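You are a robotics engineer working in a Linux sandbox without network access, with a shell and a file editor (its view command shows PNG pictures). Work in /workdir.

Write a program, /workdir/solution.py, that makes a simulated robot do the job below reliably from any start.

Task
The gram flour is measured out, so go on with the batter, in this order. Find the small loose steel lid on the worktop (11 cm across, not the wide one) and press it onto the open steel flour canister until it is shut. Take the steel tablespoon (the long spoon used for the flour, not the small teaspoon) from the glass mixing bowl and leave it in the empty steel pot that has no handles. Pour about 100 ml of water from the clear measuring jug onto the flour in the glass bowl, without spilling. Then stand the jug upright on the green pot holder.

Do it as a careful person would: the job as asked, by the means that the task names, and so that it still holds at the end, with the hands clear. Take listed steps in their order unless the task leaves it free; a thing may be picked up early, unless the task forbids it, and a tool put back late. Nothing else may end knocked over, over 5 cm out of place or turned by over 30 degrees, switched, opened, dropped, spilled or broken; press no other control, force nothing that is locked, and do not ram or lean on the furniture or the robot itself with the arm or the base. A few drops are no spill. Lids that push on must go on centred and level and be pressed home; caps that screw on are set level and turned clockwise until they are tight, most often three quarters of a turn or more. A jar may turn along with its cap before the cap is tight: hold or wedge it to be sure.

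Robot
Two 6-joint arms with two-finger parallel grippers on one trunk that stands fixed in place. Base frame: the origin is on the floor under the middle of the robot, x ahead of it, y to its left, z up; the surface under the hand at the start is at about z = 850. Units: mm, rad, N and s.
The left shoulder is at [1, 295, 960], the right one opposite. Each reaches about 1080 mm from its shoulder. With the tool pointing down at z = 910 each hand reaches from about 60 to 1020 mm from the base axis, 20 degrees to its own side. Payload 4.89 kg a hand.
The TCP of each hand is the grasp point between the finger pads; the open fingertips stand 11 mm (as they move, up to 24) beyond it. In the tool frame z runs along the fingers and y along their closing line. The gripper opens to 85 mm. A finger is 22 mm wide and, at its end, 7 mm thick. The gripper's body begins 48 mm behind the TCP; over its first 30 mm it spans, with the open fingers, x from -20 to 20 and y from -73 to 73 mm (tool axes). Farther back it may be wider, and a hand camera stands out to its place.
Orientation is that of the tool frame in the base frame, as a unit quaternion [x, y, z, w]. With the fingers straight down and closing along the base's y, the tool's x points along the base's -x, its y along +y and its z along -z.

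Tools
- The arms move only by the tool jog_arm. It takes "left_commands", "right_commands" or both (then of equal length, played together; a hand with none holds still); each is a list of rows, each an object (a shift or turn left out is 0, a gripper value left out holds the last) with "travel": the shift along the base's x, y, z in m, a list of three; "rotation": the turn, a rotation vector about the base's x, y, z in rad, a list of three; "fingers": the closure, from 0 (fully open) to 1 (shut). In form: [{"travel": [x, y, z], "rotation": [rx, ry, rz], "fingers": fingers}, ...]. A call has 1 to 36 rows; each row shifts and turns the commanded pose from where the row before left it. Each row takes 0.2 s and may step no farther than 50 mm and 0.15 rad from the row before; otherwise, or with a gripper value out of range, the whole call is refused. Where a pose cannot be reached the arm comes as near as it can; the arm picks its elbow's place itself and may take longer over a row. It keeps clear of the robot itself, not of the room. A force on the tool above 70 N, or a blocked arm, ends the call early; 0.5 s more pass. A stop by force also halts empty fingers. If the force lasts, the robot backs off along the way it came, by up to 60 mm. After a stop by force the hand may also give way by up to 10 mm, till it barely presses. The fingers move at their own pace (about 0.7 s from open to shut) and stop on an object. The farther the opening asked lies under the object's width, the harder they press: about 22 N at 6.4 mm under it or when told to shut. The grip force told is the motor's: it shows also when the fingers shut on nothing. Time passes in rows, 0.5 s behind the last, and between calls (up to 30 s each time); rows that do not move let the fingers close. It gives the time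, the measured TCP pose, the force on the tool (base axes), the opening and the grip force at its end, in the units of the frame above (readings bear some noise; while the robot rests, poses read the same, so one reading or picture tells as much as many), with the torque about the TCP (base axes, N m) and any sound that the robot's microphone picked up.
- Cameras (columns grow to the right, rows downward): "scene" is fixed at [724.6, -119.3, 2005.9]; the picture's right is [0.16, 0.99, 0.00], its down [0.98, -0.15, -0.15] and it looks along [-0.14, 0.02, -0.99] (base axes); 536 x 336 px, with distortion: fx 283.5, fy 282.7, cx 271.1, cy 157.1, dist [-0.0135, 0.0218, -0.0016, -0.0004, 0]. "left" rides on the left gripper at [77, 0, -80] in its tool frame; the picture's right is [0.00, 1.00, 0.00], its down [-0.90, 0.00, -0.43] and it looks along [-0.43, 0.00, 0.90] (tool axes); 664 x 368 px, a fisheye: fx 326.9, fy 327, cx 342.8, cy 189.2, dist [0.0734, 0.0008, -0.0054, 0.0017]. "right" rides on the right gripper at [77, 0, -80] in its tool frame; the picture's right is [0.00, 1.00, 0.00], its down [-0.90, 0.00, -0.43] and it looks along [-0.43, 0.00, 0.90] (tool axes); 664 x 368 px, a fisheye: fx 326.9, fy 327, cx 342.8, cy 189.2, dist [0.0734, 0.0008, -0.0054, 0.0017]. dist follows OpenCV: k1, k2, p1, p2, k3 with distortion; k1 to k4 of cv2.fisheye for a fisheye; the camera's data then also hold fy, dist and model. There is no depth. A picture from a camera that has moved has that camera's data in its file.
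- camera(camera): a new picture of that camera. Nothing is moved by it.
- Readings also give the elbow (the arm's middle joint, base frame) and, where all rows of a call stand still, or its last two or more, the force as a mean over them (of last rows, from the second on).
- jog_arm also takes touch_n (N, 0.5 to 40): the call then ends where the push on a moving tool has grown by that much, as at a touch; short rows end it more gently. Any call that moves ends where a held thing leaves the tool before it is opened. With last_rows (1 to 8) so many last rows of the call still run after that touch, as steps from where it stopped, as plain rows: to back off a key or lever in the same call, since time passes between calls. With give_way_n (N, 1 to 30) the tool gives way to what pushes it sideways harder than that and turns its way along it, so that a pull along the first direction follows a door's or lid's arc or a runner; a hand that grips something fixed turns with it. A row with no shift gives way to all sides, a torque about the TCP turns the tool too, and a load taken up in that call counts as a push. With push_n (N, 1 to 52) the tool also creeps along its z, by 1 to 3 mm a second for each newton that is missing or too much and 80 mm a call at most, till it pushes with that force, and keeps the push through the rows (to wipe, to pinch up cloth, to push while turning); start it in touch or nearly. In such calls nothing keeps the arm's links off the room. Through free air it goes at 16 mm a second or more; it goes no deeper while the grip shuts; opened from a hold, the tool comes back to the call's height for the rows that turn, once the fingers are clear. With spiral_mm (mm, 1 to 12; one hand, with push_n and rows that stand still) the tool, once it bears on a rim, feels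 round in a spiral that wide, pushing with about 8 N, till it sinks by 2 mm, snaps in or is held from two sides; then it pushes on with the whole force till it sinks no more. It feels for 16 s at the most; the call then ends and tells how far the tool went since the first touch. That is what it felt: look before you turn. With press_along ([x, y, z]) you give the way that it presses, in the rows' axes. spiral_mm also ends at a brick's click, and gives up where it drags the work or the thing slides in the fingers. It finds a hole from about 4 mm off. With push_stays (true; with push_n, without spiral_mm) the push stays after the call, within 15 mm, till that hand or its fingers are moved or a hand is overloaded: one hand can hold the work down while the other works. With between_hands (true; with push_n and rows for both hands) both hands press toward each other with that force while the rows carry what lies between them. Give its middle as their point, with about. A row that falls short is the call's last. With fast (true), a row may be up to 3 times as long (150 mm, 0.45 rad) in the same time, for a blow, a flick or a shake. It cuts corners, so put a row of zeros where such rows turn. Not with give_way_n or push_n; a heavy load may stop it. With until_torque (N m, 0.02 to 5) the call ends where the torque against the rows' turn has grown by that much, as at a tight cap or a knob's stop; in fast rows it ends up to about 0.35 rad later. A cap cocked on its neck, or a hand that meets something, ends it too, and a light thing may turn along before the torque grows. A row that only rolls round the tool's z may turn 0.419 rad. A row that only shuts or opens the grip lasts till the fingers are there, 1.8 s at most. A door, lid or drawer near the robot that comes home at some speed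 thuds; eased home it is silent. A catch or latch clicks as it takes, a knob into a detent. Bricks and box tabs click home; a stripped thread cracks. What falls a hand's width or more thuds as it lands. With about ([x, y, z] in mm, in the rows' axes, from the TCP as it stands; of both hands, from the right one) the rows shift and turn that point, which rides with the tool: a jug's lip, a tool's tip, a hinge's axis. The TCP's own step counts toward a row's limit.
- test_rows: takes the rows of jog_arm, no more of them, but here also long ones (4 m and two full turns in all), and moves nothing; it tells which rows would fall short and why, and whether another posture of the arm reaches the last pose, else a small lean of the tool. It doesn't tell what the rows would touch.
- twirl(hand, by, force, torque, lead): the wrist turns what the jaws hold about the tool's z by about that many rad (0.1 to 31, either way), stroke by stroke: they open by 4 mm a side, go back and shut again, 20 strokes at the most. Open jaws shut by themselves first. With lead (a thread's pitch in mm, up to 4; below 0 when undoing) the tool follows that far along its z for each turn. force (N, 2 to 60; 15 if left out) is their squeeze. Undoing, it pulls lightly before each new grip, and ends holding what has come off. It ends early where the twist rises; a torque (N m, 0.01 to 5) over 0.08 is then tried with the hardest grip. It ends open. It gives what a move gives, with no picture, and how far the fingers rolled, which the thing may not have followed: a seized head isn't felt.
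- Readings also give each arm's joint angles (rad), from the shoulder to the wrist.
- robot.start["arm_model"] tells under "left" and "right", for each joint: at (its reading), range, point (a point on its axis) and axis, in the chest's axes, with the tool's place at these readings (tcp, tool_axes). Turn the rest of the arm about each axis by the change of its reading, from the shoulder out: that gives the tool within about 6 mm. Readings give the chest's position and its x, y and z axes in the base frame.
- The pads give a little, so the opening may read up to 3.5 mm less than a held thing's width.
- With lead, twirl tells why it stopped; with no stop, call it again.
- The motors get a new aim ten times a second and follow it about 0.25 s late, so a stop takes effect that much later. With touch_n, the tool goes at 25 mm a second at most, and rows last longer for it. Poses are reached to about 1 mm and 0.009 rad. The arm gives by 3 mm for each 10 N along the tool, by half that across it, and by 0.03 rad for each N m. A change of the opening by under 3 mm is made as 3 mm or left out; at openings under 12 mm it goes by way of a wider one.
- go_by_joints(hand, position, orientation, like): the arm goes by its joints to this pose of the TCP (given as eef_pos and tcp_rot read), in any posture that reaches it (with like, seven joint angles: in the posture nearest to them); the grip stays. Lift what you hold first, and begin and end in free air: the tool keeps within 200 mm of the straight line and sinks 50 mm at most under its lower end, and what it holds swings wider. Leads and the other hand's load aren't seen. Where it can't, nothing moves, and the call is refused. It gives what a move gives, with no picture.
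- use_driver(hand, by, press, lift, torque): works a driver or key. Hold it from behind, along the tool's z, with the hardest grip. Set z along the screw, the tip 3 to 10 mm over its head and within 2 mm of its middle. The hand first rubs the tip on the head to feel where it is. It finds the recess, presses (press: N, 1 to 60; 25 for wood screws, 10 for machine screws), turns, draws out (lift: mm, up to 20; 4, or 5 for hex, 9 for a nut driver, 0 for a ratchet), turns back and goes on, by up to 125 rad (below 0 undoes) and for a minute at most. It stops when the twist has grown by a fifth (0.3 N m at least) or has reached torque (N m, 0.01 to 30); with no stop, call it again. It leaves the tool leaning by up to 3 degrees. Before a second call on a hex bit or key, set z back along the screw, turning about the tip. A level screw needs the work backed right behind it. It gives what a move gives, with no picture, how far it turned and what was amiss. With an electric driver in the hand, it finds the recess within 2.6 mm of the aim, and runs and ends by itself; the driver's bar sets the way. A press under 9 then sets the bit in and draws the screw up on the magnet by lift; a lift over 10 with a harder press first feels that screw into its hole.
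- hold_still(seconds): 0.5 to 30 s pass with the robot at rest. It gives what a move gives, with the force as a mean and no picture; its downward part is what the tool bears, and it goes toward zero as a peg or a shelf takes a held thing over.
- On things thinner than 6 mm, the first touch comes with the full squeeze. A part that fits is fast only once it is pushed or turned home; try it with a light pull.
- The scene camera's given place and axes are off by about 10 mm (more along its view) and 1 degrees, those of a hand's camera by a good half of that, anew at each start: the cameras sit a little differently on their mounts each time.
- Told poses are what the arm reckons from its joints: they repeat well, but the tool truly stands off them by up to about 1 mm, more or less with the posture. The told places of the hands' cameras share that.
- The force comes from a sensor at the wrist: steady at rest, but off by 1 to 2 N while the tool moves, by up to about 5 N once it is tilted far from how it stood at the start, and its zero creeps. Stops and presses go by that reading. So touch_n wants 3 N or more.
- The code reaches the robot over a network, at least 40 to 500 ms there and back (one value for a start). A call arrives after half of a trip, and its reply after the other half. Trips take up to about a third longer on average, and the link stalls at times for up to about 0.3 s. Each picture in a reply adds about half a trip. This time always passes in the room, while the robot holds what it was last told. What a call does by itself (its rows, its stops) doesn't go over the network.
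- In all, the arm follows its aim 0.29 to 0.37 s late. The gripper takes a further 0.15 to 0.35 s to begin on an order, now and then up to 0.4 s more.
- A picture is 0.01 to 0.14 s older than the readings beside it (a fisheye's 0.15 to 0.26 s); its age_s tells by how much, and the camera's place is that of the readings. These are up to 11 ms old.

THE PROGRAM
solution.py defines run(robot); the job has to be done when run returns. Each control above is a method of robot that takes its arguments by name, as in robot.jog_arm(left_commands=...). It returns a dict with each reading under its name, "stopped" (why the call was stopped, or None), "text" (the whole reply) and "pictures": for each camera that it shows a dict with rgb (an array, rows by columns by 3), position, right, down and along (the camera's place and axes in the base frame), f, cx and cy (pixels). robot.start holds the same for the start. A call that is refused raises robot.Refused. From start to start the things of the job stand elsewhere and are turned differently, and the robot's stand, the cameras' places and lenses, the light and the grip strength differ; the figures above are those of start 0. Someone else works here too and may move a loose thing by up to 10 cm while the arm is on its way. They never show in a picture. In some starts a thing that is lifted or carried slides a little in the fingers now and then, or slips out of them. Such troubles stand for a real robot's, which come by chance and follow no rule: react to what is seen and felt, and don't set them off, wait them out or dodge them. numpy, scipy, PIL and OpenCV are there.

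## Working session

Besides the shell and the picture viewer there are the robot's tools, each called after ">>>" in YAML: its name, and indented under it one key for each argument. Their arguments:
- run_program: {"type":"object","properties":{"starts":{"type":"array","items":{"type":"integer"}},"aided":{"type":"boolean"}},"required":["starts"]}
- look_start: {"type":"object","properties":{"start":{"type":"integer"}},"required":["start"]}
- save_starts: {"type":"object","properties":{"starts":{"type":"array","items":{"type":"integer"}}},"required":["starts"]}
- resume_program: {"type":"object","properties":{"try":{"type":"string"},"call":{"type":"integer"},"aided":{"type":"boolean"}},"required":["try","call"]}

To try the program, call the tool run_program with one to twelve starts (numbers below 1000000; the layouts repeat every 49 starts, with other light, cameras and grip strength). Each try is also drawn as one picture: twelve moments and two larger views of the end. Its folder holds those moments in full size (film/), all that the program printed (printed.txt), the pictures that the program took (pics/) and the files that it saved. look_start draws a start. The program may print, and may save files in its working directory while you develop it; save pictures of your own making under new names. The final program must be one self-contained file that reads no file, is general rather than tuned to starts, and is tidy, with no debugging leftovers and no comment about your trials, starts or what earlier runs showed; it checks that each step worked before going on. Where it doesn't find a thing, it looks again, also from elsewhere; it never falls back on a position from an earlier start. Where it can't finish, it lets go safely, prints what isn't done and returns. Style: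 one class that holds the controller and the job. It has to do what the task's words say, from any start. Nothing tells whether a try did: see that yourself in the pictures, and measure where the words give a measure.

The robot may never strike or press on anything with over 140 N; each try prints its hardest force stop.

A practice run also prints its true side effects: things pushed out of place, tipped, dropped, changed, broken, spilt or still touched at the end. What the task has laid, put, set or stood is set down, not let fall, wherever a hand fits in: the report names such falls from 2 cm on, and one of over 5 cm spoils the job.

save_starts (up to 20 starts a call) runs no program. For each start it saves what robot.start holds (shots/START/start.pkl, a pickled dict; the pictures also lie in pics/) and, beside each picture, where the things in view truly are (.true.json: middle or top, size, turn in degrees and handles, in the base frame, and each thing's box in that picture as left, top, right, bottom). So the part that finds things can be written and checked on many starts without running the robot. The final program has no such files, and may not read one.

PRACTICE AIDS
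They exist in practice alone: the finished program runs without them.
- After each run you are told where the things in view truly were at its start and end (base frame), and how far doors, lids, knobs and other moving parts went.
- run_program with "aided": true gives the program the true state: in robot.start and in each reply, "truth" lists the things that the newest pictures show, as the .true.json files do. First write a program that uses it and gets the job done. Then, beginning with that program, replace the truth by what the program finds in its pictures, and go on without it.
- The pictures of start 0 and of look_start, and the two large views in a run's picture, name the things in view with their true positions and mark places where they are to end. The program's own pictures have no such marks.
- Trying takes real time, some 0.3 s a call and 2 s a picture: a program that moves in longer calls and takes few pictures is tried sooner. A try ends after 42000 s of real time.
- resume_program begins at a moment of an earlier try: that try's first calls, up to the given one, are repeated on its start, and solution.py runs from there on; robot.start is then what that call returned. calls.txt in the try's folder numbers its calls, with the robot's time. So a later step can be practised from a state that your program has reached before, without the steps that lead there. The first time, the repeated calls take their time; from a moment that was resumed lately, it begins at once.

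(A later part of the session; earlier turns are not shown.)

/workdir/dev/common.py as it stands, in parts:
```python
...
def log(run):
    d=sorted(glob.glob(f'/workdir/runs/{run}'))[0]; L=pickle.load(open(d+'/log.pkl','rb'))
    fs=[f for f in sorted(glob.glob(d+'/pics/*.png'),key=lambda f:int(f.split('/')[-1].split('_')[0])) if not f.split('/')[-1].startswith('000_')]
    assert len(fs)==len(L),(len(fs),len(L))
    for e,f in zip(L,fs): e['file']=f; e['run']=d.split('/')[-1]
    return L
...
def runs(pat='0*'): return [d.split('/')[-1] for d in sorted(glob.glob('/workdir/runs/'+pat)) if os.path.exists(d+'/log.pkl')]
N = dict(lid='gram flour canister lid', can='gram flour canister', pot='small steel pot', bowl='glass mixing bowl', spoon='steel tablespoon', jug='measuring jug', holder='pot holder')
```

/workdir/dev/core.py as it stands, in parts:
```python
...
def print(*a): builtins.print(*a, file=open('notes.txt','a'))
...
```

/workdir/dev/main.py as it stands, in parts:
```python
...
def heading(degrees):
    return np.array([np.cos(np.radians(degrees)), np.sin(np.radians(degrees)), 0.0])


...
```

```bash
cd /workdir; sed -n 860,1105p dev/main.py; cat dev/tail.py; cat dev/build.py; cat dev/common.py
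```

```text
            seen = fit_lid([self.view(hand) for hand in HANDS], rim - 8 * Z)
            if seen is not None and seen[0][2] + 56 * np.radians(np.linalg.norm(seen[1])) < rim[2] - 4:
                self.at["lid"] = at_height(seen[0], TOP)
                self.release_lid()
                return True
            if not self.carry_lid(self.lid[0] + 20 * Z, step=2):
                break
        return False

    def release_lid(self):
        goals = {hand: (self.pose(hand)[0] + 10 * heading(side), leaning(side, 10)) for hand, side in self.sides.items()}
        self.lid = None
        for _ in range(3):
            if not self.move(goals, step=3):
                break
        self.withdraw(*HANDS)

    def put_lid_back(self):
        """Sets the lid down where it was taken from, if it is still in the hands, and draws them back."""
        if self.lid is None:
            self.withdraw(*HANDS)
            return
        seen = fit_lid([self.view(hand) for hand in HANDS], self.lid[0])
        if seen is not None and seen[0][2] > TOP + 3:
            sunk = self.lid[0][2] - seen[0][2]
            if apart(self.lid[0], self.at["lid"]) > 15:
                high = TOP + HEIGHT["canister"] + 25
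                self.carry_lid(at_height(self.lid[0], max(self.lid[0][2], high)), step=10)
                self.carry_lid(at_height(self.at["lid"], high), step=12)
            self.carry_lid(at_height(self.lid[0], TOP + max(sunk, 0) + 1), step=8, rest=1)
        self.release_lid()

    def press_lid(self):
        """Presses the lid's middle with closed fingers till it snaps home or is felt to have sunk."""
        self.park("right")
        over = (self.at["lid"] + (HEIGHT["canister"] + 42) * Z, leaning(self.sides["left"], 0))
        self.move({"left": raised(over, 60)}, fingers=1.0)

        def feel():
            self.settle({"left": over})
            touched = self.shift("left", -22 * Z, step=3, touch_n=4)
            return self.pose("left")[0][2] if touched else None

        loose = now = feel()
        for newtons in (48, 52, 52):
            if now is None:
                break
            self.play({"left": [self.aim["left"]] * 12}, push_n=newtons)
            snapped = "snap" in self.state["text"]
            self.aim["left"] = self.pose("left")
            self.shift("left", 35 * Z, step=8, rest=1)
            now = feel()
            if now is not None and now < TOP + HEIGHT["canister"] + 30 and (snapped or now < loose - 0.7):
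                self.park("left")
                return
        raise RuntimeError("the lid did not go home")

    # The spoon

    def move_spoon(self):
        self.find("pot holder", "right")
        self.find("pot", "right")
        for _ in range(5):
            lean = self.take_spoon()
            if lean is not None and self.lay_spoon(lean):
                return
            self.let_go()
            self.withdraw("right")
        raise RuntimeError("the tablespoon could not be moved")

    def take_spoon(self):
        """Pinches the end of the handle by its edges and lifts it out. Gives the tool's lean, or None."""
        bowl = self.find("bowl", "right")
        views = [self.view("right")] + [self.look("right", bowl + 90 * Z, 270, side, 28) for side in (-45, 45)]
        handle = spot_handle(views, "bowl", bowl)
        if handle is None:
            return None

        def grasp(lean):
            along = heading(handle[3]) * np.cos(np.radians(handle[4])) + Z * np.sin(np.radians(handle[4]))
            return backed((handle[:3] - 17 * along, leaning(handle[3], lean)), -3)

        def lifted(lean):
            p, R = grasp(lean)
            return [(p + out * heading(handle[3]) + up * Z, R) for out, up in ((12, 15), (45, 90), (130, 180))]

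        lean = next((lean for lean in range(0, 30, 3)
                     if leeway("right", [backed(grasp(lean), 90), grasp(lean)] + lifted(lean)) > 5), 30)
        self.travel({"right": backed(grasp(lean), 90)}, 0.45)
        self.settle({"right": backed(grasp(lean), 90)})
        view = self.view("right")
        seen, quality = fit_handle([view], handle)
        if quality < 0.4 or apart(seen, handle) > 5:
            return None
        handle = fit_handle(views + [view], handle)[0]
        self.move({"right": backed(grasp(lean), 40)}, step=12)
        if self.move({"right": grasp(lean)}, step=5, touch_n=5):
            return None
        self.grip("right", 1.0)
        if self.holds() and all(self.carry(pose, step=step) for pose, step in zip(lifted(lean), (5, 15, 25))):
            return lean
        return None

    def lay_spoon(self, lean):
        """Stands the spoon's bowl in the pot with the handle over the rim, and checks that it stays there."""
        for _ in range(4):
            pot = self.at["pot"]

            def merit(side):
                room = min(apart(pot + 110 * heading(side), self.at[name]) for name in ("canister", "pot holder"))
                return min(room, 150) - 0.1 * abs(wrapped(side - homeward("right", pot)))

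            side = max(range(-180, 180, 10), key=merit)
            over = (pot + 97 * heading(side) + 280 * Z, leaning(side, lean - 10))
            self.travel({"right": over})
            self.settle({"right": over})
            seen = spot("pot", [self.view("right")], pot)
            if seen is not None and apart(seen, pot) < 4:
                break
            if seen is None:
                self.park_with_spoon()
                seen = self.watch("pot", "left", pot)
                self.park("left")
            self.at["pot"] = pot if seen is None else seen
        else:
            return False
        if not self.carry(raised(over, -115), step=20):
            return False
        self.set_down(80, 0.5)
        pot = self.find("pot", "right")
        views = [self.look("right", pot + 60 * heading(side) + 90 * Z, 240, wrapped(side - homeward("right", pot)) + turn, 25)
                 for turn in (-35, 35)]
        return spot_handle(views, "pot", pot, side + np.arange(-45, 45, 1.5)) is not None

    def park_with_spoon(self):
        self.travel({"right": (np.array([500.0, -330.0, TOP + 350]), self.aim["right"][1])})

    # The jug

    def locate_jug(self):
        """Finds the standing jug and the way that its spout points. Gives the water in it in ml, or None."""
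        for attempt in range(3):
            foot = self.find("jug", "right")
            views = [self.view("right")]
            views += [self.look("right", foot + 70 * Z, 300, side - 12 * attempt, 42) for side in (10, -55)]
            foot, way, quality = fit_jug(views, foot, spout_way(views, foot))
            if quality > 0.55:
                self.at["jug"], self.spout = at_height(foot, self.at["jug"][2]), wrapped(way)
                return water_in_jug(views[1:], self.at["jug"])
        raise RuntimeError("the jug was not seen clearly")

    def take_jug(self, grip):
        """Pinches the jug's wall. False if the jug is no longer there or the pinch is empty."""
        pose = holding(grip, self.at["jug"], self.spout)
        self.travel({"right": backed(pose, 130)}, 0.56)
        self.settle({"right": backed(pose, 75)})
        foot, way, quality = fit_jug([self.view("right")], self.at["jug"], self.spout)
        if quality > 0.3 and apart(foot, self.at["jug"]) < 5 and not self.move({"right": pose}, step=6, touch_n=5):
            self.grip("right", 1.0)
            if self.holds():
                return True
            self.grip("right", 0.56)
        self.withdraw("right")
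        return False

    def shift_jug(self, goal, turns, lift, onto=None):
        """Carries the jug upright to a place on the worktop, or onto the named thing, and stands it there."""
        foot, way = self.at["jug"], self.spout
        others = [(self.at[name], RIMS[name][-1]) for name in ("bowl", "pot")]
        grip, turn = plan_jug_carry(foot, way, goal, turns, others)
        if not self.take_jug(grip):
            return
        course = [raised(holding(grip, *jug_course(foot, way, goal, turn, u)), lift)
                  for u in shares(max(abs(turn) / 4.5, apart(foot, goal) / 16), ease=True, rest=2)]
        if self.carry(raised(holding(grip, foot, way), lift), 10) and self.carry_along(course):
            seen = spot(onto, [self.view("right")], self.at[onto]) if onto else None
            if seen is not None and apart(seen, goal) > 15:
                goal = at_height(seen, goal[2])
                self.carry(raised(holding(grip, goal, way + turn), lift), 12)
            self.carry(raised(holding(grip, goal, way + turn), min(lift, 40)), 12)
            self.at["jug"] = goal
        self.set_down(self.pose("right")[0][2] - TOP - grip[0][2] + 5, 0.56)

    def pour_water(self):
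        """Brings the jug to where the arm can pour from, then pours in goes and reads the level after each."""
        bowl = self.find("bowl", "right")
        full, meant, extra = None, None, 0.0
        for _ in range(10):
            water = self.locate_jug()
            if water is None:
                continue
            full = water if full is None else full
            if full - water > POUR_ML - 13:
                print(f"Poured about {full - water:.0f} ml.")
                return
            if meant is not None:
                extra, meant = extra + np.clip(water - meant, 0, 30), None
            stand, turn = bowl + [-150, -190, 0], wrapped(POUR_WAY - self.spout)
            if abs(turn) > 12 or apart(self.at["jug"], stand) > 25:
                self.shift_jug(stand, (turn, turn - np.copysign(360, turn)), 28)
            elif self.pour(bowl, tilt_that_keeps(full - POUR_ML - extra)):
                meant = full - POUR_ML
            else:
                bowl = self.find("bowl", "right")
        raise RuntimeError("the water could not be measured out")

    def pour(self, bowl, tilt):
        """Tips the jug so far over the bowl and stands it back. False if it was not tipped that far."""
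        grip = rim_pinch(-153, 28, 1, 124)
        if not self.take_jug(grip):
            return False
        firm = self.width()
        lifted = raised(holding(grip, self.at["jug"], self.spout), 110)
        near = (tipping(grip, bowl, 28)[0] - 60 * X + 25 * Z, tipping(grip, bowl, 28)[1])
        way, tipped = [lifted], False
        if self.carry(lifted, 16) and self.carry(near, 16, rest=2):
            way.append(near)
            self.view("right")
            if self.carry(tipping(grip, bowl, 38), 16, rest=1):
                way.append(tipping(grip, bowl, 38))
                self.view("right")
                slack = firm - self.width()  # a jug that has slid down reads thinner and hangs steeper
                if slack < 1.5:
                    tilt -= 0.7 * max(slack, 0)
                    tipped = self.carry_along([tipping(grip, bowl, 38 + u * (tilt - 38))
                                               for u in shares(2 * (tilt - 38), rest=15)])
                    self.info = (tilt, slack, firm - self.width())
        if self.holds():
            for pose in way[::-1] + [raised(lifted, -65)]:
                self.carry(pose, 16)
        self.set_down(55, 0.62)
        return tipped

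    def stand_jug(self):
        holder = self.find("pot holder", "right")
        for _ in range(4):
            self.shift_jug(holder + HEIGHT["pot holder"] * Z, range(-90, 91, 30), 110, "pot holder")
            holder = self.find("pot holder", "right")
            self.locate_jug()
            if apart(self.at["jug"], holder) < 30:
                return
        raise RuntimeError("the jug could not be stood on the pot holder")


def run(robot):
    Cook(robot).work()


# ---- dev logging ----
import builtins, pickle, sys, traceback, time
np.set_printoptions(precision=1, suppress=True, linewidth=200)
LOG, TRUTH, CUR = [], {}, {}
NAMES = {'lid': 'gram flour canister lid', 'canister': 'gram flour canister', 'pot': 'small steel pot', 'bowl': 'glass mixing bowl', 'spoon': 'steel tablespoon', 'jug': 'measuring jug', 'pot holder': 'pot holder'}
def note(*a): builtins.print('%5.0f' % CUR['c'].state['time_s'], *a, file=open('notes.txt', 'a'))
def short(v):
    if isinstance(v, (tuple, list)): return '(' + ' '.join(short(x) for x in v) + ')'
    if isinstance(v, np.ndarray): return str(v) if v.ndim == 1 else 'M'
    if isinstance(v, dict): return 'V'
    if isinstance(v, (float, np.floating)): return '%.2f' % v
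    return str(v)[:30]
def true(n):
    t = TRUTH.get(NAMES[n]); return '' if not t else 'T%s y%d t%d' % ([int(x) for x in t['centre']], t['yaw'], t['tilt'])
class Spy:
    def __init__(s, r): s.r = r; s.start = r.start; s.Refused = r.Refused
    def see(s, reply):
        t = reply.get('truth') or []
        for t in (t['things'] if isinstance(t, dict) else t):
            o = TRUTH.get(t['name']); TRUTH[t['name']] = t
            if o and t['name'] not in ('soup spoon', NAMES['lid'], NAMES['spoon'], NAMES['jug']) and np.linalg.norm(np.array(o['centre']) - t['centre']) > 3: note('MOVED', t['name'], o['centre'], t['centre'])
        who = '/'.join(f.name for f in traceback.extract_stack()[:-2] if f.name in TOPS)
        if reply.get('stopped'): note('STOP' if 'as much as' not in reply['stopped'] else 'touch', who, reply['stopped'][:62] if 'as much as' not in reply['stopped'] else '', 'z %.1f %.1f' % (reply['left_eef_pos'][2], reply['right_eef_pos'][2]), 'w%.1f' % reply['right_gripper_width'])
        x = [l for l in reply['text'].split('\n') if not l.startswith(('left', 'right', 'chest', 'time', 'stopped', 'taken', 'truth')) and l]
        if x: note('TEXT', who, str(x)[:200])
        return reply
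    def jog_arm(s, **k): return s.see(s.r.jog_arm(**k))
    def camera(s, **k): return s.see(s.r.camera(**k))
    def __getattr__(s, n): return getattr(s.r, n)
TOPS = {n for n in dir(Cook) if n not in ('work', 'play', 'move', 'shift', 'view', 'close_canister', 'move_spoon', 'steer_lid') and not n.startswith('_')}
_view = Cook.view
def view(self, camera):
    v = _view(self, camera); p = self.state['pictures'][camera]
    who = '/'.join(f.name for f in traceback.extract_stack()[:-1] if f.name in TOPS)
    LOG.append(dict(tag=who, cam=camera, mount=self.mount[camera], at=dict(self.at), spout=self.spout, sides=dict(self.sides), lid=self.lid, pic={k: x for k, x in p.items() if k != 'rgb'}, truth=dict(TRUTH), read={k: x for k, x in self.state.items() if k not in ('pictures', 'truth', 'arm_model', 'text')}))
    v['n'] = len(LOG) - 1
    return v
Cook.view = view
_play = Cook.play
def play(self, paths, *a, **k):
    r = _play(self, paths, *a, **k)
    for h in paths:
        gap = np.linalg.norm(self.pose(h)[0] - paths[h][-1][0])
        if not r and gap > (6 if self.lid is None else 10) and 'push_n' not in k: note('SHORT', h, round(gap), '/'.join(f.name for f in traceback.extract_stack() if f.name in TOPS), paths[h][-1][0])
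    return r
Cook.play = play
def spy(owner, name, thing=None, args=0):
    f = getattr(owner, name) if owner else globals()[name]
    def g(*a, **k):
        r = f(*a, **k); n = thing(a) if callable(thing) else thing
        note(' ' if not owner else '>', name, '#%d' % (len(LOG) - 1), short(a[bool(owner):bool(owner) + args]) if args else '', '=', short(r), true(n) if n else '', 'w%.1f' % CUR['c'].width() if owner and n in ('jug', 'spoon') else '', short(getattr(CUR['c'], 'info', '')) if name == 'pour' else '')
        return r
    setattr(owner, name, g) if owner else globals().__setitem__(name, g)
spy(None, 'spot', lambda a: a[0], 1); spy(None, 'fit_mount'); spy(None, 'fit_lid', 'lid'); spy(None, 'spot_handle', 'spoon'); spy(None, 'water_in_jug'); spy(None, 'plan_lid_grip'); spy(None, 'fit_jug', 'jug')
for n, t, k in (('take_lid', 'lid', 0), ('seat_lid', 'lid', 0), ('press_lid', 'lid', 0), ('take_spoon', 'spoon', 0), ('lay_spoon', 'spoon', 0), ('take_jug', 'jug', 0), ('shift_jug', 'jug', 1), ('pour', 'jug', 2), ('survey', None, 1)):
    if hasattr(Cook, n): spy(Cook, n, t, k)
def run(robot):
    c = CUR['c'] = Cook(Spy(robot))
    try: c.work()
    finally: pickle.dump(LOG, open('log.pkl', 'wb'))
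import sys
s=open('/workdir/dev/main.py').read()
if 'final' not in sys.argv: s+=open('/workdir/dev/tail.py').read()
open('/workdir/solution.py','w').write(s); compile(s,'s','exec')
import json,glob,pickle,numpy as np,cv2
def truth(s):
    T={}
    for c in ['scene','left','right']:
        for t in json.load(open(f'/workdir/shots/{s}/pics/000_{c}.true.json'))['things']: T[t['name']]=t
    return T
def start(s): return pickle.load(open(f'/workdir/shots/{s}/start.pkl','rb'))
def montage(ims,cols,path,scale=1):
    h=max(i.shape[0] for i in ims); w=max(i.shape[1] for i in ims)
    rows=(len(ims)+cols-1)//cols
    M=np.zeros((rows*h,cols*w,3),np.uint8)
    for k,i in enumerate(ims):
        if i.ndim==2: i=np.dstack([i]*3)
        M[k//cols*h:k//cols*h+i.shape[0],k%cols*w:k%cols*w+i.shape[1]]=i
    if scale!=1: M=cv2.resize(M,None,fx=scale,fy=scale,interpolation=cv2.INTER_CUBIC)
    cv2.imwrite(path,M[...,::-1])
def load(run,name):
    return pickle.load(open(glob.glob(f'/workdir/runs/{run}*/**/{name}.pkl',recursive=True)[0],'rb'))
from scipy.spatial.transform import Rotation as Rot
np.set_printoptions(precision=2, suppress=True, linewidth=160)
def project(p,P):
    P=np.asarray(P,float); d=P-p['position']
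    x,y,z=d@p['right'],d@p['down'],d@p['along']; k=p['dist']
    if p['model']=='fisheye':
        r=np.hypot(x,y)+1e-9; t=np.arctan2(r,z); t2=t*t
        s=t*(1+t2*(k[0]+t2*(k[1]+t2*(k[2]+t2*k[3]))))/r
        u,v=x*s,y*s
    else:
        x,y=x/z,y/z; r2=x*x+y*y; s=1+r2*(k[0]+r2*(k[1]+r2*k[4]))
        u=x*s+2*k[2]*x*y+k[3]*(r2+2*x*x); v=y*s+k[2]*(r2+2*y*y)+2*k[3]*x*y
    return np.stack([p['f']*u+p['cx'],p['fy']*v+p['cy']],-1)
def ray(p,uv):
    uv=np.asarray(uv,float).reshape(-1,1,2); K=np.array([[p['f'],0,p['cx']],[0,p['fy'],p['cy']],[0,0,1]])
    if p['model']=='fisheye': n=cv2.fisheye.undistortPoints(uv,K,np.array(p['dist'],float))
    else: n=cv2.undistortPoints(uv,K,np.array(p['dist'],float))
    n=n.reshape(-1,2); d=n[:,:1]*p['right']+n[:,1:]*p['down']+p['along']
    return d/np.linalg.norm(d,axis=1,keepdims=True)
def onplane(p,uv,z):
    d=ray(p,uv); return p['position']+d*((z-p['position'][2])/d[:,2:])
def tri(obs):
    A=np.zeros((3,3)); b=np.zeros(3)
    for p,uv in obs:
        d=ray(p,uv)[0]; M=np.eye(3)-np.outer(d,d); A+=M; b+=M@p['position']
    return np.linalg.solve(A,b)
def ortho(p,c,half,z,res=0.5):
    g=np.arange(-half,half,res)+res/2
    X,Y=np.meshgrid(c[0]+g,c[1]+g,indexing='ij')
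    uv=project(p,np.stack([X,Y,np.full_like(X,z)],-1)).astype(np.float32)
    return cv2.remap(p['rgb'],uv[...,0],uv[...,1],cv2.INTER_CUBIC)
def circle(c,r,z,n=72):
    a=np.linspace(0,2*np.pi,n); return np.stack([c[0]+r*np.cos(a),c[1]+r*np.sin(a),np.full(n,z)],-1)
def big(p,k=2,gamma=1):
    im=cv2.resize(p['rgb'],None,fx=k,fy=k,interpolation=cv2.INTER_CUBIC)
    return np.ascontiguousarray((255*(im/255.)**gamma).astype(np.uint8))
def dots(im,p,P,k=2,col=(0,255,0)):
    for u,v in project(p,np.reshape(P,(-1,3))): cv2.circle(im,(int(((u+.5)*k-.5)*16),int(((v+.5)*k-.5)*16)),14,col,-1,cv2.LINE_AA,4)
def log(run):
    d=sorted(glob.glob(f'/workdir/runs/{run}'))[0]; L=pickle.load(open(d+'/log.pkl','rb'))
    fs=[f for f in sorted(glob.glob(d+'/pics/*.png'),key=lambda f:int(f.split('/')[-1].split('_')[0])) if not f.split('/')[-1].startswith('000_')]
    assert len(fs)==len(L),(len(fs),len(L))
    for e,f in zip(L,fs): e['file']=f; e['run']=d.split('/')[-1]
    return L
def pic(e): return dict(e['pic'],rgb=np.ascontiguousarray(cv2.imread(e['file'])[...,::-1]))
import os
def runs(pat='0*'): return [d.split('/')[-1] for d in sorted(glob.glob('/workdir/runs/'+pat)) if os.path.exists(d+'/log.pkl')]
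N = dict(lid='gram flour canister lid', can='gram flour canister', pot='small steel pot', bowl='glass mixing bowl', spoon='steel tablespoon', jug='measuring jug', holder='pot holder')
```

```bash
cd /workdir; ls runs | tail -20; d=$(ls -d runs/023*30*); echo $d; ls $d; sed -n 1,60p $d/notes.txt | cut -c1-220; head -c 3000 $d/calls.txt
```

```text
020_start8
020_start9
021_start11
021_start16
021_start19
022_start11
022_start16
022_start19
023_start20
023_start21
023_start22
023_start23
023_start24
023_start25
023_start26
023_start27
023_start28
023_start29
023_start30
023_start31
runs/023_start30
calls.txt
film
film.png
log.pkl
notes.txt
pics
printed.txt
solution.py
    4 > survey #0 (230) = None   
    8   spot #1 (canister) = [424.  217.4 850. ] T[419, 219, 912] y-167 t0  
   10   spot #2 (canister) = [423.8 216.7 850. ] T[419, 219, 912] y-167 t0  
   23   fit_mount #6  = [ 3.5 -2.8  3.7 -0.5  0.5  0.1]   
   32   spot #7 (canister) = [420.5 218.3 850. ] T[419, 219, 912] y-167 t0  
   34   spot #8 (canister) = [420.3 218.2 850. ] T[419, 219, 912] y-167 t0  
   47   fit_mount #12  = [-0.8 -6.9  4.5 -0.7 -0.   0. ]   
   51   spot #13 (canister) = [416.7 219.4 850. ] T[419, 219, 912] y-167 t0  
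   52   spot #14 (canister) = [416.7 219.3 850. ] T[419, 219, 912] y-167 t0  
   55   spot #15 (lid) = [488.3 360.2 850. ] T[490, 360, 859] y-90 t0  
   56   spot #16 (lid) = [488.2 359.9 850. ] T[490, 360, 859] y-90 t0  
   56   plan_lid_grip #16  = -54   
   65   spot #18 (lid) = [489.  360.3 850. ] T[490, 360, 859] y-90 t0  
   73   fit_lid #20  = ([488.9 360.  850.7] [ 0.2 -0.6  0. ]) T[490, 360, 859] y-90 t0  
   92   fit_lid #22  = ([490.6 357.8 859. ] [-0.9 -0.9  0. ]) T[491, 359, 868] y-89 t1  
   92 > take_lid #22  = True T[491, 359, 868] y-89 t1  
   99   fit_lid #24  = ([ 416.4  219.2 1076.5] [ 0.  -0.1  0. ]) T[418, 219, 1085] y-89 t0  
  104 STOP seat_lid/true_up_lid stopped in row 3 (right hand): the held thing left the tool; t z 1001.1 1011.6 w58.4
  106   fit_lid #26  = None T[414, 221, 991] y-89 t7  
  112   fit_lid #28  = None T[412, 223, 980] y-87 t14  
  112   spot #28 (canister) = None T[419, 219, 912] y-167 t0  
  112 > seat_lid #28  = False T[412, 223, 980] y-87 t14  
  112   fit_lid #30  = None T[412, 223, 980] y-87 t14  
  123   spot #31 (canister) = None T[419, 219, 912] y-167 t0  
  125   spot #32 (canister) = None T[419, 219, 912] y-167 t0  
  127   spot #33 (canister) = None T[419, 219, 912] y-167 t0  
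  130   spot #34 (canister) = None T[419, 219, 912] y-167 t0  
  136 > survey #35 (230) = None   
  140   spot #36 (canister) = None T[419, 219, 912] y-167 t0  
  143   spot #37 (canister) = None T[419, 219, 912] y-167 t0  
  147   spot #38 (canister) = None T[419, 219, 912] y-167 t0  
  150   spot #39 (canister) = None T[419, 219, 912] y-167 t0  
  156 > survey #40 (480) = None   
  158   spot #41 (canister) = None T[419, 219, 912] y-167 t0  
  162   spot #42 (canister) = None T[419, 219, 912] y-167 t0  
  166   spot #43 (canister) = None T[419, 219, 912] y-167 t0  
  169   spot #44 (canister) = None T[419, 219, 912] y-167 t0  
1 1.6 s jog_arm
2 1.7 s camera
3 3.9 s jog_arm
4 8.3 s jog_arm
5 8.4 s camera
6 9.8 s jog_arm
7 9.9 s camera
8 11.4 s jog_arm
9 11.4 s camera
10 15.2 s jog_arm
11 15.3 s camera
12 19.0 s jog_arm
13 19.1 s camera
14 22.9 s jog_arm
15 22.9 s camera
16 29.5 s jog_arm
17 31.9 s jog_arm
18 32.0 s camera
19 33.5 s jog_arm
20 33.6 s camera
21 35.0 s jog_arm
22 35.1 s camera
23 38.9 s jog_arm
24 39.0 s camera
25 42.7 s jog_arm
26 42.8 s camera
27 46.6 s jog_arm
28 46.6 s camera
29 50.8 s jog_arm
30 50.9 s camera
31 52.4 s jog_arm
32 52.4 s camera
33 54.8 s jog_arm
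34 54.9 s camera
35 56.4 s jog_arm
36 56.4 s camera
37 62.7 s jog_arm
38 64.2 s jog_arm
39 65.2 s jog_arm
40 65.3 s camera
41 65.5 s camera
42 71.0 s jog_arm
43 72.0 s jog_arm
44 73.1 s jog_arm
45 73.2 s camera
46 73.4 s camera
47 76.0 s jog_arm
48 77.8 s jog_arm
49 79.3 s jog_arm
50 80.5 s jog_arm
51 81.8 s jog_arm
52 83.1 s jog_arm
53 84.7 s jog_arm
54 86.0 s jog_arm
55 87.2 s jog_arm
56 88.9 s jog_arm
57 90.2 s jog_arm
58 91.7 s jog_arm
59 91.8 s camera
60 91.9 s camera
61 95.0 s jog_arm
62 98.7 s jog_arm
63 98.7 s camera
64 98.9 s camera
65 101.6 s jog_arm
66 104.3 s jog_arm
67 105.7 s jog_arm
68 105.8 s camera
69 106.0 s camera
70 109.3 s jog_arm
71 111.6 s jog_arm
72 111.7 s camera
73 111.8 s camera
74 112.7 s camera
75 112.9 s camera
76 114.8 s jog_arm
77 115.7 s jog_arm
78 121.1 s jog_arm
79 123.1 s jog_arm
80 123.2 s camera
81 124.7 s jog_arm
82 124.8 s camera
83 126.8 s jog_arm
84 126.8 s camera
85 130.4 s jog_arm
86 130.4 s camera
87 134.2 s jog_arm
88 134.3 s camera
89 136.4 s jog_arm
90 139.6 s jog_arm
91 139.7 s camera
92 143.4 s jog_arm
93 143.5 s camera
94 146.8 s jog_arm
95 146.9 s camera
96 150.1 s jog_arm
97 150.2 s camera
98 154.1 s jog_arm
99 154.2 s camera
100 155.7 s jog_arm
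101 158.3 s jog_arm
102 158.4 s camera
103 162.2 s jog_arm
104 162.2 s camera
105 166.0 s jog_arm
106 166.0 s camera
107 169.2 s jog_arm
108 169.2 s camera
109 172.8 s jog_arm
```

```bash
cd /workdir/dev; cat > v1.py <<'E'
from common import *
import sys
from main import *
def show(run):
    L=log(run)
    for i,e in enumerate(L):
        if e['lid'] is None or e['cam']!='right': continue
        r=e['read']; ax=heading(e['sides']['right']); ac=np.cross(Z,ax)
        t=e['truth'].get(N['lid']); 
        c=np.array(t['centre'],float) if t else np.zeros(3)
        B=np.array([ax,ac,Z])
        pl,pr=np.array(r['left_eef_pos']),np.array(r['right_eef_pos'])
        print(run[4:],i,e['tag'].split('/')[-1][:9].ljust(9),'L',B@(pl-c),'R',B@(pr-c),'sep %.1f'%np.linalg.norm(pl-pr),'FL',(B@r['left_force']).round(1),'FR',(B@r['right_force']).round(1),'w %.1f %.1f'%(r['left_gripper_width'],r['right_gripper_width']),'t%.1f'%t['tilt'],'z%.0f'%c[2])
np.set_printoptions(precision=1)
for run in runs(sys.argv[1]): show(run)
E
python3 v1.py '023*' | cut -c1-200
```

```text
start20 22 take_lid  L [-61.3  -0.3  17.2] R [61.1 -0.5 15.9] sep 122.3 FL [-2.7 -0.9 -0.8] FR [ 2.8  0.4 -0.3] w 57.2 55.2 t2.0 z865
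start20 24 aim_lid   L [   2.2 -153.9  241.9] R [ 115.3 -154.3  239.9] sep 113.2 FL [-0.3 -0.3 -0.2] FR [ 0.   0.  -0.3] w 56.8 57.2 t0.0 z859
start20 26 put_lid_b L [   2.2 -153.9  241.9] R [ 115.3 -154.3  239.9] sep 113.2 FL [-0.3 -0.3 -0.2] FR [ 0.   0.  -0.3] w 56.8 57.2 t0.0 z859
start20 36 take_lid  L [-60.3  -1.   20.9] R [58.9 -0.3 21.8] sep 119.3 FL [-13.4   2.   -0.9] FR [13.3 -1.5  2.9] w 58.4 58.0 t1.0 z860
start20 38 put_lid_b L [-60.3  -1.   20.9] R [58.9 -0.3 21.8] sep 119.3 FL [-13.4   2.   -0.9] FR [13.3 -1.5  2.9] w 58.4 58.0 t1.0 z860
start20 48 take_lid  L [-60.5   0.3  15.4] R [60.3  0.1 14.9] sep 120.9 FL [-13.2   0.4  -0.4] FR [13.5 -0.9 -0.1] w 58.0 57.6 t1.0 z866
start20 50 aim_lid   L [-59.8  -0.1  17.8] R [60.8 -0.1 18.2] sep 120.6 FL [-15.4   0.4  -0.7] FR [15.1 -0.8 -0.5] w 58.4 56.4 t1.0 z1081
start20 52 carry_lid L [-61.1  -1.5  15. ] R [59.8 -1.  26.5] sep 121.4 FL [-3.7 -0.7 -0.9] FR [3.6 0.3 0.6] w 58.0 54.4 t9.0 z981
start20 54 seat_lid  L [-61.1  -1.5  15. ] R [59.8 -1.  26.5] sep 121.4 FL [-3.7 -0.7 -0.9] FR [3.6 0.3 0.6] w 58.0 54.4 t9.0 z981
start20 56 carry_lid L [-58.9  -0.6  21.9] R [60.9 -0.6 21.2] sep 119.8 FL [-7.1 -0.9 -0.3] FR [ 7.   0.  -0.9] w 58.8 58.0 t1.0 z1077
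start20 58 put_lid_b L [-35.6  -0.2 119.9] R [ 84.2  -0.2 119.2] sep 119.8 FL [-7.1 -0.9 -0.3] FR [ 7.   0.  -0.9] w 58.8 58.0 t20.0 z979
start21 22 take_lid  L [-60.1  -0.9  14. ] R [61.2 -0.7 14.3] sep 121.3 FL [-11.2   0.4  -0.4] FR [ 9.7 -1.5  0.4] w 56.6 58.5 t1.0 z867
start21 24 aim_lid   L [-59.3  -1.2  17.3] R [59.3 -0.6 15.6] sep 118.6 FL [-4.8 -0.6 -1.4] FR [ 3.7 -0.8 -0.1] w 63.8 58.1 t1.0 z1083
start21 26 carry_lid L [-60.8  -1.4  16.3] R [59.8 -1.1 16.6] sep 120.6 FL [-2.1  0.3  0.2] FR [0.9 0.4 0.7] w 57.4 58.1 t2.0 z1061
start21 28 seat_lid  L [-61.4   0.1  23.7] R [61.1  0.3 23.6] sep 122.5 FL [-5.4 -0.3  2.4] FR [ 1.9  0.2 -1. ] w 53.2 55.1 t0.0 z971
start22 22 take_lid  L [-60.4  -0.2  14.9] R [60.2  0.3 13.5] sep 120.6 FL [-11.3   0.6  -0.2] FR [12.3 -0.8  0.1] w 58.4 58.4 t1.0 z867
start22 24 aim_lid   L [-61.1  -0.3  14.6] R [60.9  0.2 15.9] sep 122.0 FL [-14.    0.5  -0.5] FR [14.3 -1.7  0.6] w 55.2 55.9 t0.0 z1083
start22 26 seat_lid  L [-61.4   0.   15.1] R [60.8  0.2 15.3] sep 122.2 FL [-14.2  -0.9  -0.5] FR [15.   0.7  1.1] w 55.2 55.2 t0.0 z974
start23 22 take_lid  L [-59.7  -0.7  13. ] R [60.7 -0.6 13.4] sep 120.4 FL [-11.   -0.2  -0.3] FR [10.5  0.2 -0.8] w 58.3 58.3 t0.0 z868
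start23 24 aim_lid   L [-60.9   0.7  16.3] R [60.5  0.4 18.2] sep 121.5 FL [-14.3   0.1  -0.6] FR [13.3 -0.3  0.2] w 60.8 52.8 t2.0 z1081
start23 26 seat_lid  L [-61.7   0.4  21. ] R [62.5  0.3 23.8] sep 124.2 FL [-2.4 -0.1  0. ] FR [4.3 0.4 2.7] w 57.1 49.2 t0.0 z971
start24 22 take_lid  L [-60.6  -0.3  13.5] R [59.8 -0.  13.9] sep 120.4 FL [-13.    0.4  -0.7] FR [13.6 -0.4  0.5] w 58.4 57.9 t0.0 z868
start24 24 aim_lid   L [-59.8  -0.7  15.6] R [61.3  0.  14. ] sep 121.1 FL [-16.3   1.    0.2] FR [16.3 -1.2  0.4] w 58.4 55.2 t1.0 z1084
start24 26 seat_lid  L [-60.4  -0.2  14.8] R [61.7  0.1 15.4] sep 122.1 FL [-16.5   1.2  -0.2] FR [17.  -1.6  0.8] w 56.3 55.7 t0.0 z974
start25 22 take_lid  L [-60.5   0.2  14.1] R [59.8  0.6 14.8] sep 120.3 FL [-9.8  1.5 -0.9] FR [ 8.5 -1.6  0.2] w 60.5 58.0 t1.0 z867
start25 24 carry_lid L [-61.3   0.7  19.3] R [60.6  0.9 19.6] sep 121.8 FL [-6.1  1.  -0.3] FR [ 5.6 -1.5  0.3] w 55.4 58.0 t2.0 z1009
start25 26 put_lid_b L [-61.3   0.7  19.3] R [60.6  0.9 19.6] sep 121.8 FL [-6.1  1.  -0.3] FR [ 5.6 -1.5  0.3] w 55.4 58.0 t2.0 z1009
start25 36 take_lid  L [-60.2  -0.6  13.9] R [60.5 -0.1 14.1] sep 120.8 FL [-12.2   1.7   0.1] FR [10.6 -2.2 -0.4] w 58.3 58.0 t0.0 z868
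start25 38 aim_lid   L [-61.4   0.1  15.4] R [59.5  0.1 17.3] sep 120.9 FL [-14.5   0.9  -0.7] FR [12.8 -0.6  0.4] w 56.2 58.0 t2.0 z1082
start25 40 seat_lid  L [-61.4   0.   16.1] R [60.  -0.2 16.2] sep 121.4 FL [-12.2  -0.1  -0.1] FR [11.6 -0.8  0.2] w 55.4 58.3 t1.0 z973
start26 22 take_lid  L [-61.2   0.5  14.4] R [59.5  1.2 14.8] sep 120.6 FL [-13.2  -0.7   0.2] FR [12.7  0.5 -0.3] w 57.9 57.9 t0.0 z867
start26 24 aim_lid   L [-61.3   0.   14.3] R [59.6  0.4 15.1] sep 120.9 FL [-13.7  -0.6  -0.6] FR [13.5  0.1  0.5] w 55.7 58.4 t1.0 z1084
start26 26 seat_lid  L [-61.3   0.7  15.4] R [61.2  0.7 14.9] sep 122.4 FL [-14.7  -1.2   0.6] FR [15.2 -0.2  1.1] w 55.2 55.7 t1.0 z974
start27 22 take_lid  L [-60.2  -0.3  13.7] R [60.9 -0.5 12.8] sep 121.1 FL [-10.6   1.6  -0.2] FR [11.6 -1.9 -0.2] w 58.5 58.5 t1.0 z868
start27 24 aim_lid   L [-60.4  -0.2  15.7] R [61.3 -0.5 14.2] sep 121.7 FL [-11.9   1.7   0.2] FR [13.  -1.8 -0.1] w 56.8 56.1 t1.0 z1083
start27 26 seat_lid  L [-60.4  -0.5  14.3] R [61.7 -0.2 14.7] sep 122.1 FL [-12.1   0.8   0.1] FR [12.7 -1.2  0. ] w 56.4 55.8 t0.0 z975
start28 22 take_lid  L [-60.    0.2  14.9] R [59.7  0.3 14.2] sep 119.7 FL [-12.1   1.3  -0.7] FR [12.6 -0.7 -0.3] w 58.3 58.3 t0.0 z867
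start28 24 aim_lid   L [-60.3  -0.4  13.8] R [60.2 -0.3 14.9] sep 120.5 FL [-13.2   1.5  -1.2] FR [13.3 -0.6 -0.1] w 56.0 58.3 t2.0 z1084
start28 26 seat_lid  L [-60.4  -0.5  15.9] R [60.7 -0.  14.7] sep 121.2 FL [-13.8  -0.7  -0.5] FR [15.  -0.7  0.9] w 56.3 56.3 t1.0 z974
start29 22 take_lid  L [-59.9   0.1  14.3] R [60.9 -0.2 14.4] sep 120.8 FL [-11.6  -0.2  -0.7] FR [11.   0.1  0. ] w 58.0 58.0 t0.0 z867
start29 24 aim_lid   L [-59.9   0.3  13.1] R [60.9  0.2 15. ] sep 120.8 FL [-10.8   0.5  -0.8] FR [ 9.8 -1.3  0.4] w 58.5 58.5 t1.0 z1085
start29 26 seat_lid  L [-59.9   0.2  14.7] R [60.6  0.1 15.1] sep 120.4 FL [-11.4  -1.8  -0.3] FR [11.3  1.2  0.3] w 58.0 58.5 t1.0 z974
start30 22 take_lid  L [-60.8  -1.3  13. ] R [61.6 -0.9 13.8] sep 122.4 FL [-12.5  -0.2  -0.5] FR [11.7  1.1 -1.4] w 57.6 57.6 t1.0 z868
start30 24 aim_lid   L [-61.6  -1.   14. ] R [60.5 -0.9 13.3] sep 122.1 FL [-13.2  -0.6  -0.5] FR [12.2  1.8 -1.7] w 57.9 57.9 t0.0 z1085
start30 26 seat_lid  L [-62.9   1.5  10.1] R [59.7  1.9 20.6] sep 123.1 FL [-1.8  0.4 -0.8] FR [1.6 0.2 0.3] w 56.8 58.4 t7.0 z991
start30 28 aim_lid   L [-51.2   2.6 120.4] R [ 64.    1.2 118. ] sep 115.3 FL [-0.5  0.9 -0.7] FR [-0.1  0.3 -0.4] w 56.8 57.3 t14.0 z980
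start30 30 put_lid_b L [-51.2   2.6 120.4] R [ 64.    1.2 118. ] sep 115.3 FL [-0.5  0.9 -0.7] FR [-0.1  0.3 -0.4] w 56.8 57.3 t14.0 z980
start31 31 take_lid  L [-60.6   0.5  14.4] R [59.9  0.6 14.4] sep 120.5 FL [-12.1  -0.7   0.1] FR [11.3 -1.2 -1.1] w 58.0 58.0 t0.0 z867
start31 33 aim_lid   L [-59.9  -0.3  13.9] R [60.4  0.2 13.7] sep 120.3 FL [-13.4   1.5  -0.6] FR [12.  -1.6 -1. ] w 58.5 58.5 t0.0 z1085
start31 35 seat_lid  L [-61.4   0.3  13.4] R [59.7  0.4 15. ] sep 121.1 FL [-12.4  -2.5   0.2] FR [11.7  0.2 -0.7] w 55.9 58.5 t1.0 z975
```

```bash
cd /workdir; for s in 20 21 23 25; do echo == $s; awk '/plan_lid_grip/{p=1} /press_lid #/{p=0} p' runs/023_start$s/notes.txt | grep -v "spot #" | cut -c1-150 | head -32; done; cat runs/023_start20/printed.txt | head -20
```

```text
== 20
   65   plan_lid_grip #16  = -30   
   85   fit_lid #20  = ([440.1 311.4 850.2] [0.7 0.1 0. ]) T[440, 310, 859] y-90 t0  
  102 STOP take_lid/true_up_lid stopped in row 4 (right hand): the held thing left the tool; t z 882.2 880.9 w55.2
  104   fit_lid #22  = ([441.7 310.9 856.9] [1.2 1.8 0. ]) T[443, 310, 865] y-94 t2  
  104 > take_lid #22  = True T[443, 310, 865] y-94 t2  
  112   fit_lid #24  = None T[443, 310, 859] y-94 t0  
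  112 > seat_lid #24  = False T[443, 310, 859] y-94 t0  
  112   fit_lid #26  = None T[443, 310, 859] y-94 t0  
  133   plan_lid_grip #30  = -32   
  152   fit_lid #34  = ([442.7 311.3 850.3] [ 1.  -0.1  0. ]) T[443, 310, 859] y-94 t0  
  170 STOP take_lid/squeeze_lid stopped in row 3 (left hand): the held thing left the tool; th z 879.9 881.8 w58.8
  174   fit_lid #36  = ([447.2 309.1 851.2] [0.8 1.1 0. ]) T[449, 308, 860] y-100 t1  
  174 > take_lid #36  = False T[449, 308, 860] y-100 t1  
  174   fit_lid #38  = ([447.4 309.1 851.3] [0.8 0.9 0. ]) T[449, 308, 860] y-100 t1  
  199   plan_lid_grip #42  = -32   
  218   fit_lid #46  = ([446.7 309.2 851. ] [1.5 1.1 0. ]) T[448, 307, 859] y-99 t0  
  238   fit_lid #48  = ([446.4 310.3 857.2] [1.1 1.  0. ]) T[448, 308, 866] y-100 t1  
  238 > take_lid #48  = True T[448, 308, 866] y-100 t1  
  248   fit_lid #50  = ([ 415.9  149.8 1072.2] [0.8 0.6 0. ]) T[416, 149, 1081] y-100 t1  
  258 STOP seat_lid/carry_lid stopped in row 8 (left hand): the held thing left the tool; th z 996.0 1007.5 w54.4
  261   fit_lid #52  = ([412.7 149.9 972.6] [-2.8 -6.9  0. ]) T[413, 149, 981] y-103 t9  
  261   fit_lid #54  = ([421.5 143.4 970.8] [ 1.1 -4.7  0. ]) T[413, 149, 981] y-103 t9  
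  266 STOP seat_lid/aim_lid/carry_lid stopped in row 9 (right hand): the held thing left the tool; t z 1098.9 1098.2 w58.0
  271   fit_lid #56  = ([ 416.1  147.5 1068.9] [-0.4 -1.3  0. ]) T[416, 147, 1077] y-101 t1  
  271 > seat_lid #56  = False T[416, 147, 1077] y-101 t1  
  271   fit_lid #58  = None T[396, 159, 979] y-107 t20  
  271 STOP put_lid_back/release_lid stopped in row 1 (right hand): the held thing left the tool; t z 1098.9 1097.9 w57.2
  301 > survey #63 (230) = None   
  322 > survey #68 (480) = None   
== 21
   62   plan_lid_grip #16  = -28   
   81   fit_lid #20  = ([438.2 259.9 851.7] [0.7 1.  0. ]) T[440, 260, 859] y-90 t0  
  100   fit_lid #22  = ([438.2 261.1 860.2] [1.  1.5 0. ]) T[440, 261, 867] y-95 t1  
  100 > take_lid #22  = True T[440, 261, 867] y-95 t1  
  109   fit_lid #24  = ([ 431.2   91.2 1077. ] [0.9 0.6 0. ]) T[432, 92, 1083] y-97 t1  
  109 STOP seat_lid/carry_lid stopped in row 3 (left hand): the held thing left the tool; th z 1077.3 1077.6 w58.1
  112   fit_lid #26  = ([ 429.9   91.9 1053.5] [ 0.7 -0.8  0. ]) T[432, 92, 1061] y-97 t2  
  123 MOVED gram flour canister [433.0, 93.0, 913.0] [437.0, 90.0, 913.0]
  126 STOP seat_lid stopped in row 18 (right hand): the held thing left the tool;  z 994.7 994.6 w55.1
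  131   fit_lid #28  = ([437.3  87.6 964. ] [ 0.1 -1.5  0. ]) T[437, 88, 971] y-96 t0  
  136 > seat_lid #28  = True T[437, 88, 971] y-96 t0  
  147 touch press_lid  z 1003.9 1321.1 w85.1
  149 TEXT press_lid ['heard: snap']
  155 SHORT left 20 press_lid [ 436.9   87.5 1037. ]
  157 touch press_lid  z 1002.6 1321.1 w85.1
== 23
   62   plan_lid_grip #16  = -70   
   80   fit_lid #20  = ([490.3 259.3 851.1] [0.6 0.4 0. ]) T[490, 260, 859] y-90 t0  
   96   fit_lid #22  = ([491.8 257.9 859.2] [-0.1 -0.6  0. ]) T[491, 259, 868] y-90 t0  
   96 > take_lid #22  = True T[491, 259, 868] y-90 t0  
  107   fit_lid #24  = ([ 378.9  116.7 1073.1] [-0.8 -0.8  0. ]) T[378, 117, 1081] y-95 t2  
  121 MOVED gram flour canister [378.0, 117.0, 912.0] [380.0, 113.0, 912.0]
  125 STOP seat_lid stopped in row 23 (left hand): the held thing left the tool; t z 992.0 994.8 w49.2
  131   fit_lid #26  = ([378.9 113.6 962.7] [0.3 0.8 0. ]) T[379, 113, 971] y-90 t0  
  136 > seat_lid #26  = True T[379, 113, 971] y-90 t0  
  145 touch press_lid  z 1003.9 1320.3 w85.2
  148 TEXT press_lid ['heard: snap']
  153 SHORT left 19 press_lid [ 379.4  113.8 1036.9]
  155 touch press_lid  z 1002.7 1320.1 w85.2
== 25
   66   plan_lid_grip #16  = -70   
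   84   fit_lid #20  = ([490.1 311.  850.6] [-0.  -0.1  0. ]) T[490, 310, 859] y-90 t0  
  102   fit_lid #22  = ([491.8 310.6 857.7] [-0.2 -1.   0. ]) T[491, 309, 867] y-93 t1  
  102 > take_lid #22  = True T[491, 309, 867] y-93 t1  
  107 STOP seat_lid/aim_lid/carry_lid stopped in row 3 (left hand): the held thing left the tool; th z 1028.3 1028.6 w58.0
  109   fit_lid #24  = ([ 483.2  288.  1000.9] [-0.7 -0.8  0. ]) T[483, 286, 1009] y-95 t2  
  109 > seat_lid #24  = False T[483, 286, 1009] y-95 t2  
  109   fit_lid #26  = ([ 483.2  288.  1000.8] [-0.8 -0.8  0. ]) T[483, 286, 1009] y-95 t2  
  121 STOP put_lid_back/release_lid stopped in row 2 (right hand): the held thing left the tool; t z 879.4 882.5 w54.0
  122 STOP put_lid_back/release_lid stopped in row 4 (right hand): the held thing left the tool; t z 879.5 880.8 w56.9
  144   plan_lid_grip #30  = -70   
  163   fit_lid #34  = ([490.2 313.3 850.6] [ 0.2 -0.2  0. ]) T[490, 312, 859] y-95 t0  
  181   fit_lid #36  = ([490.7 313.3 859.5] [-0.  -0.5  0. ]) T[491, 312, 868] y-95 t0  
  181 > take_lid #36  = True T[491, 312, 868] y-95 t0  
  189   fit_lid #38  = ([ 430.9  116.1 1073.6] [-1.6 -0.7  0. ]) T[431, 115, 1082] y-93 t2  
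  211   fit_lid #40  = ([430.9 112.7 964.3] [-0.   0.3  0. ]) T[432, 111, 973] y-93 t1  
  211 STOP seat_lid/release_lid stopped in row 5 (left hand): the held thing left the tool; th z 987.6 988.4 w51.1
  217 > seat_lid #40  = True T[431, 111, 971] y-93 t0  
  228 touch press_lid  z 1003.7 1319.3 w85.3
  230 TEXT press_lid ['heard: snap']
  235 SHORT left 20 press_lid [ 430.9  112.8 1037. ]
  238 touch press_lid  z 1002.5 1319.3 w85.3
Stopped: the canister was not found. Not done: press the lid onto the canister; leave the tablespoon in the pot; pour 100 ml of water onto the flour; stand the jug on the pot holder.
```

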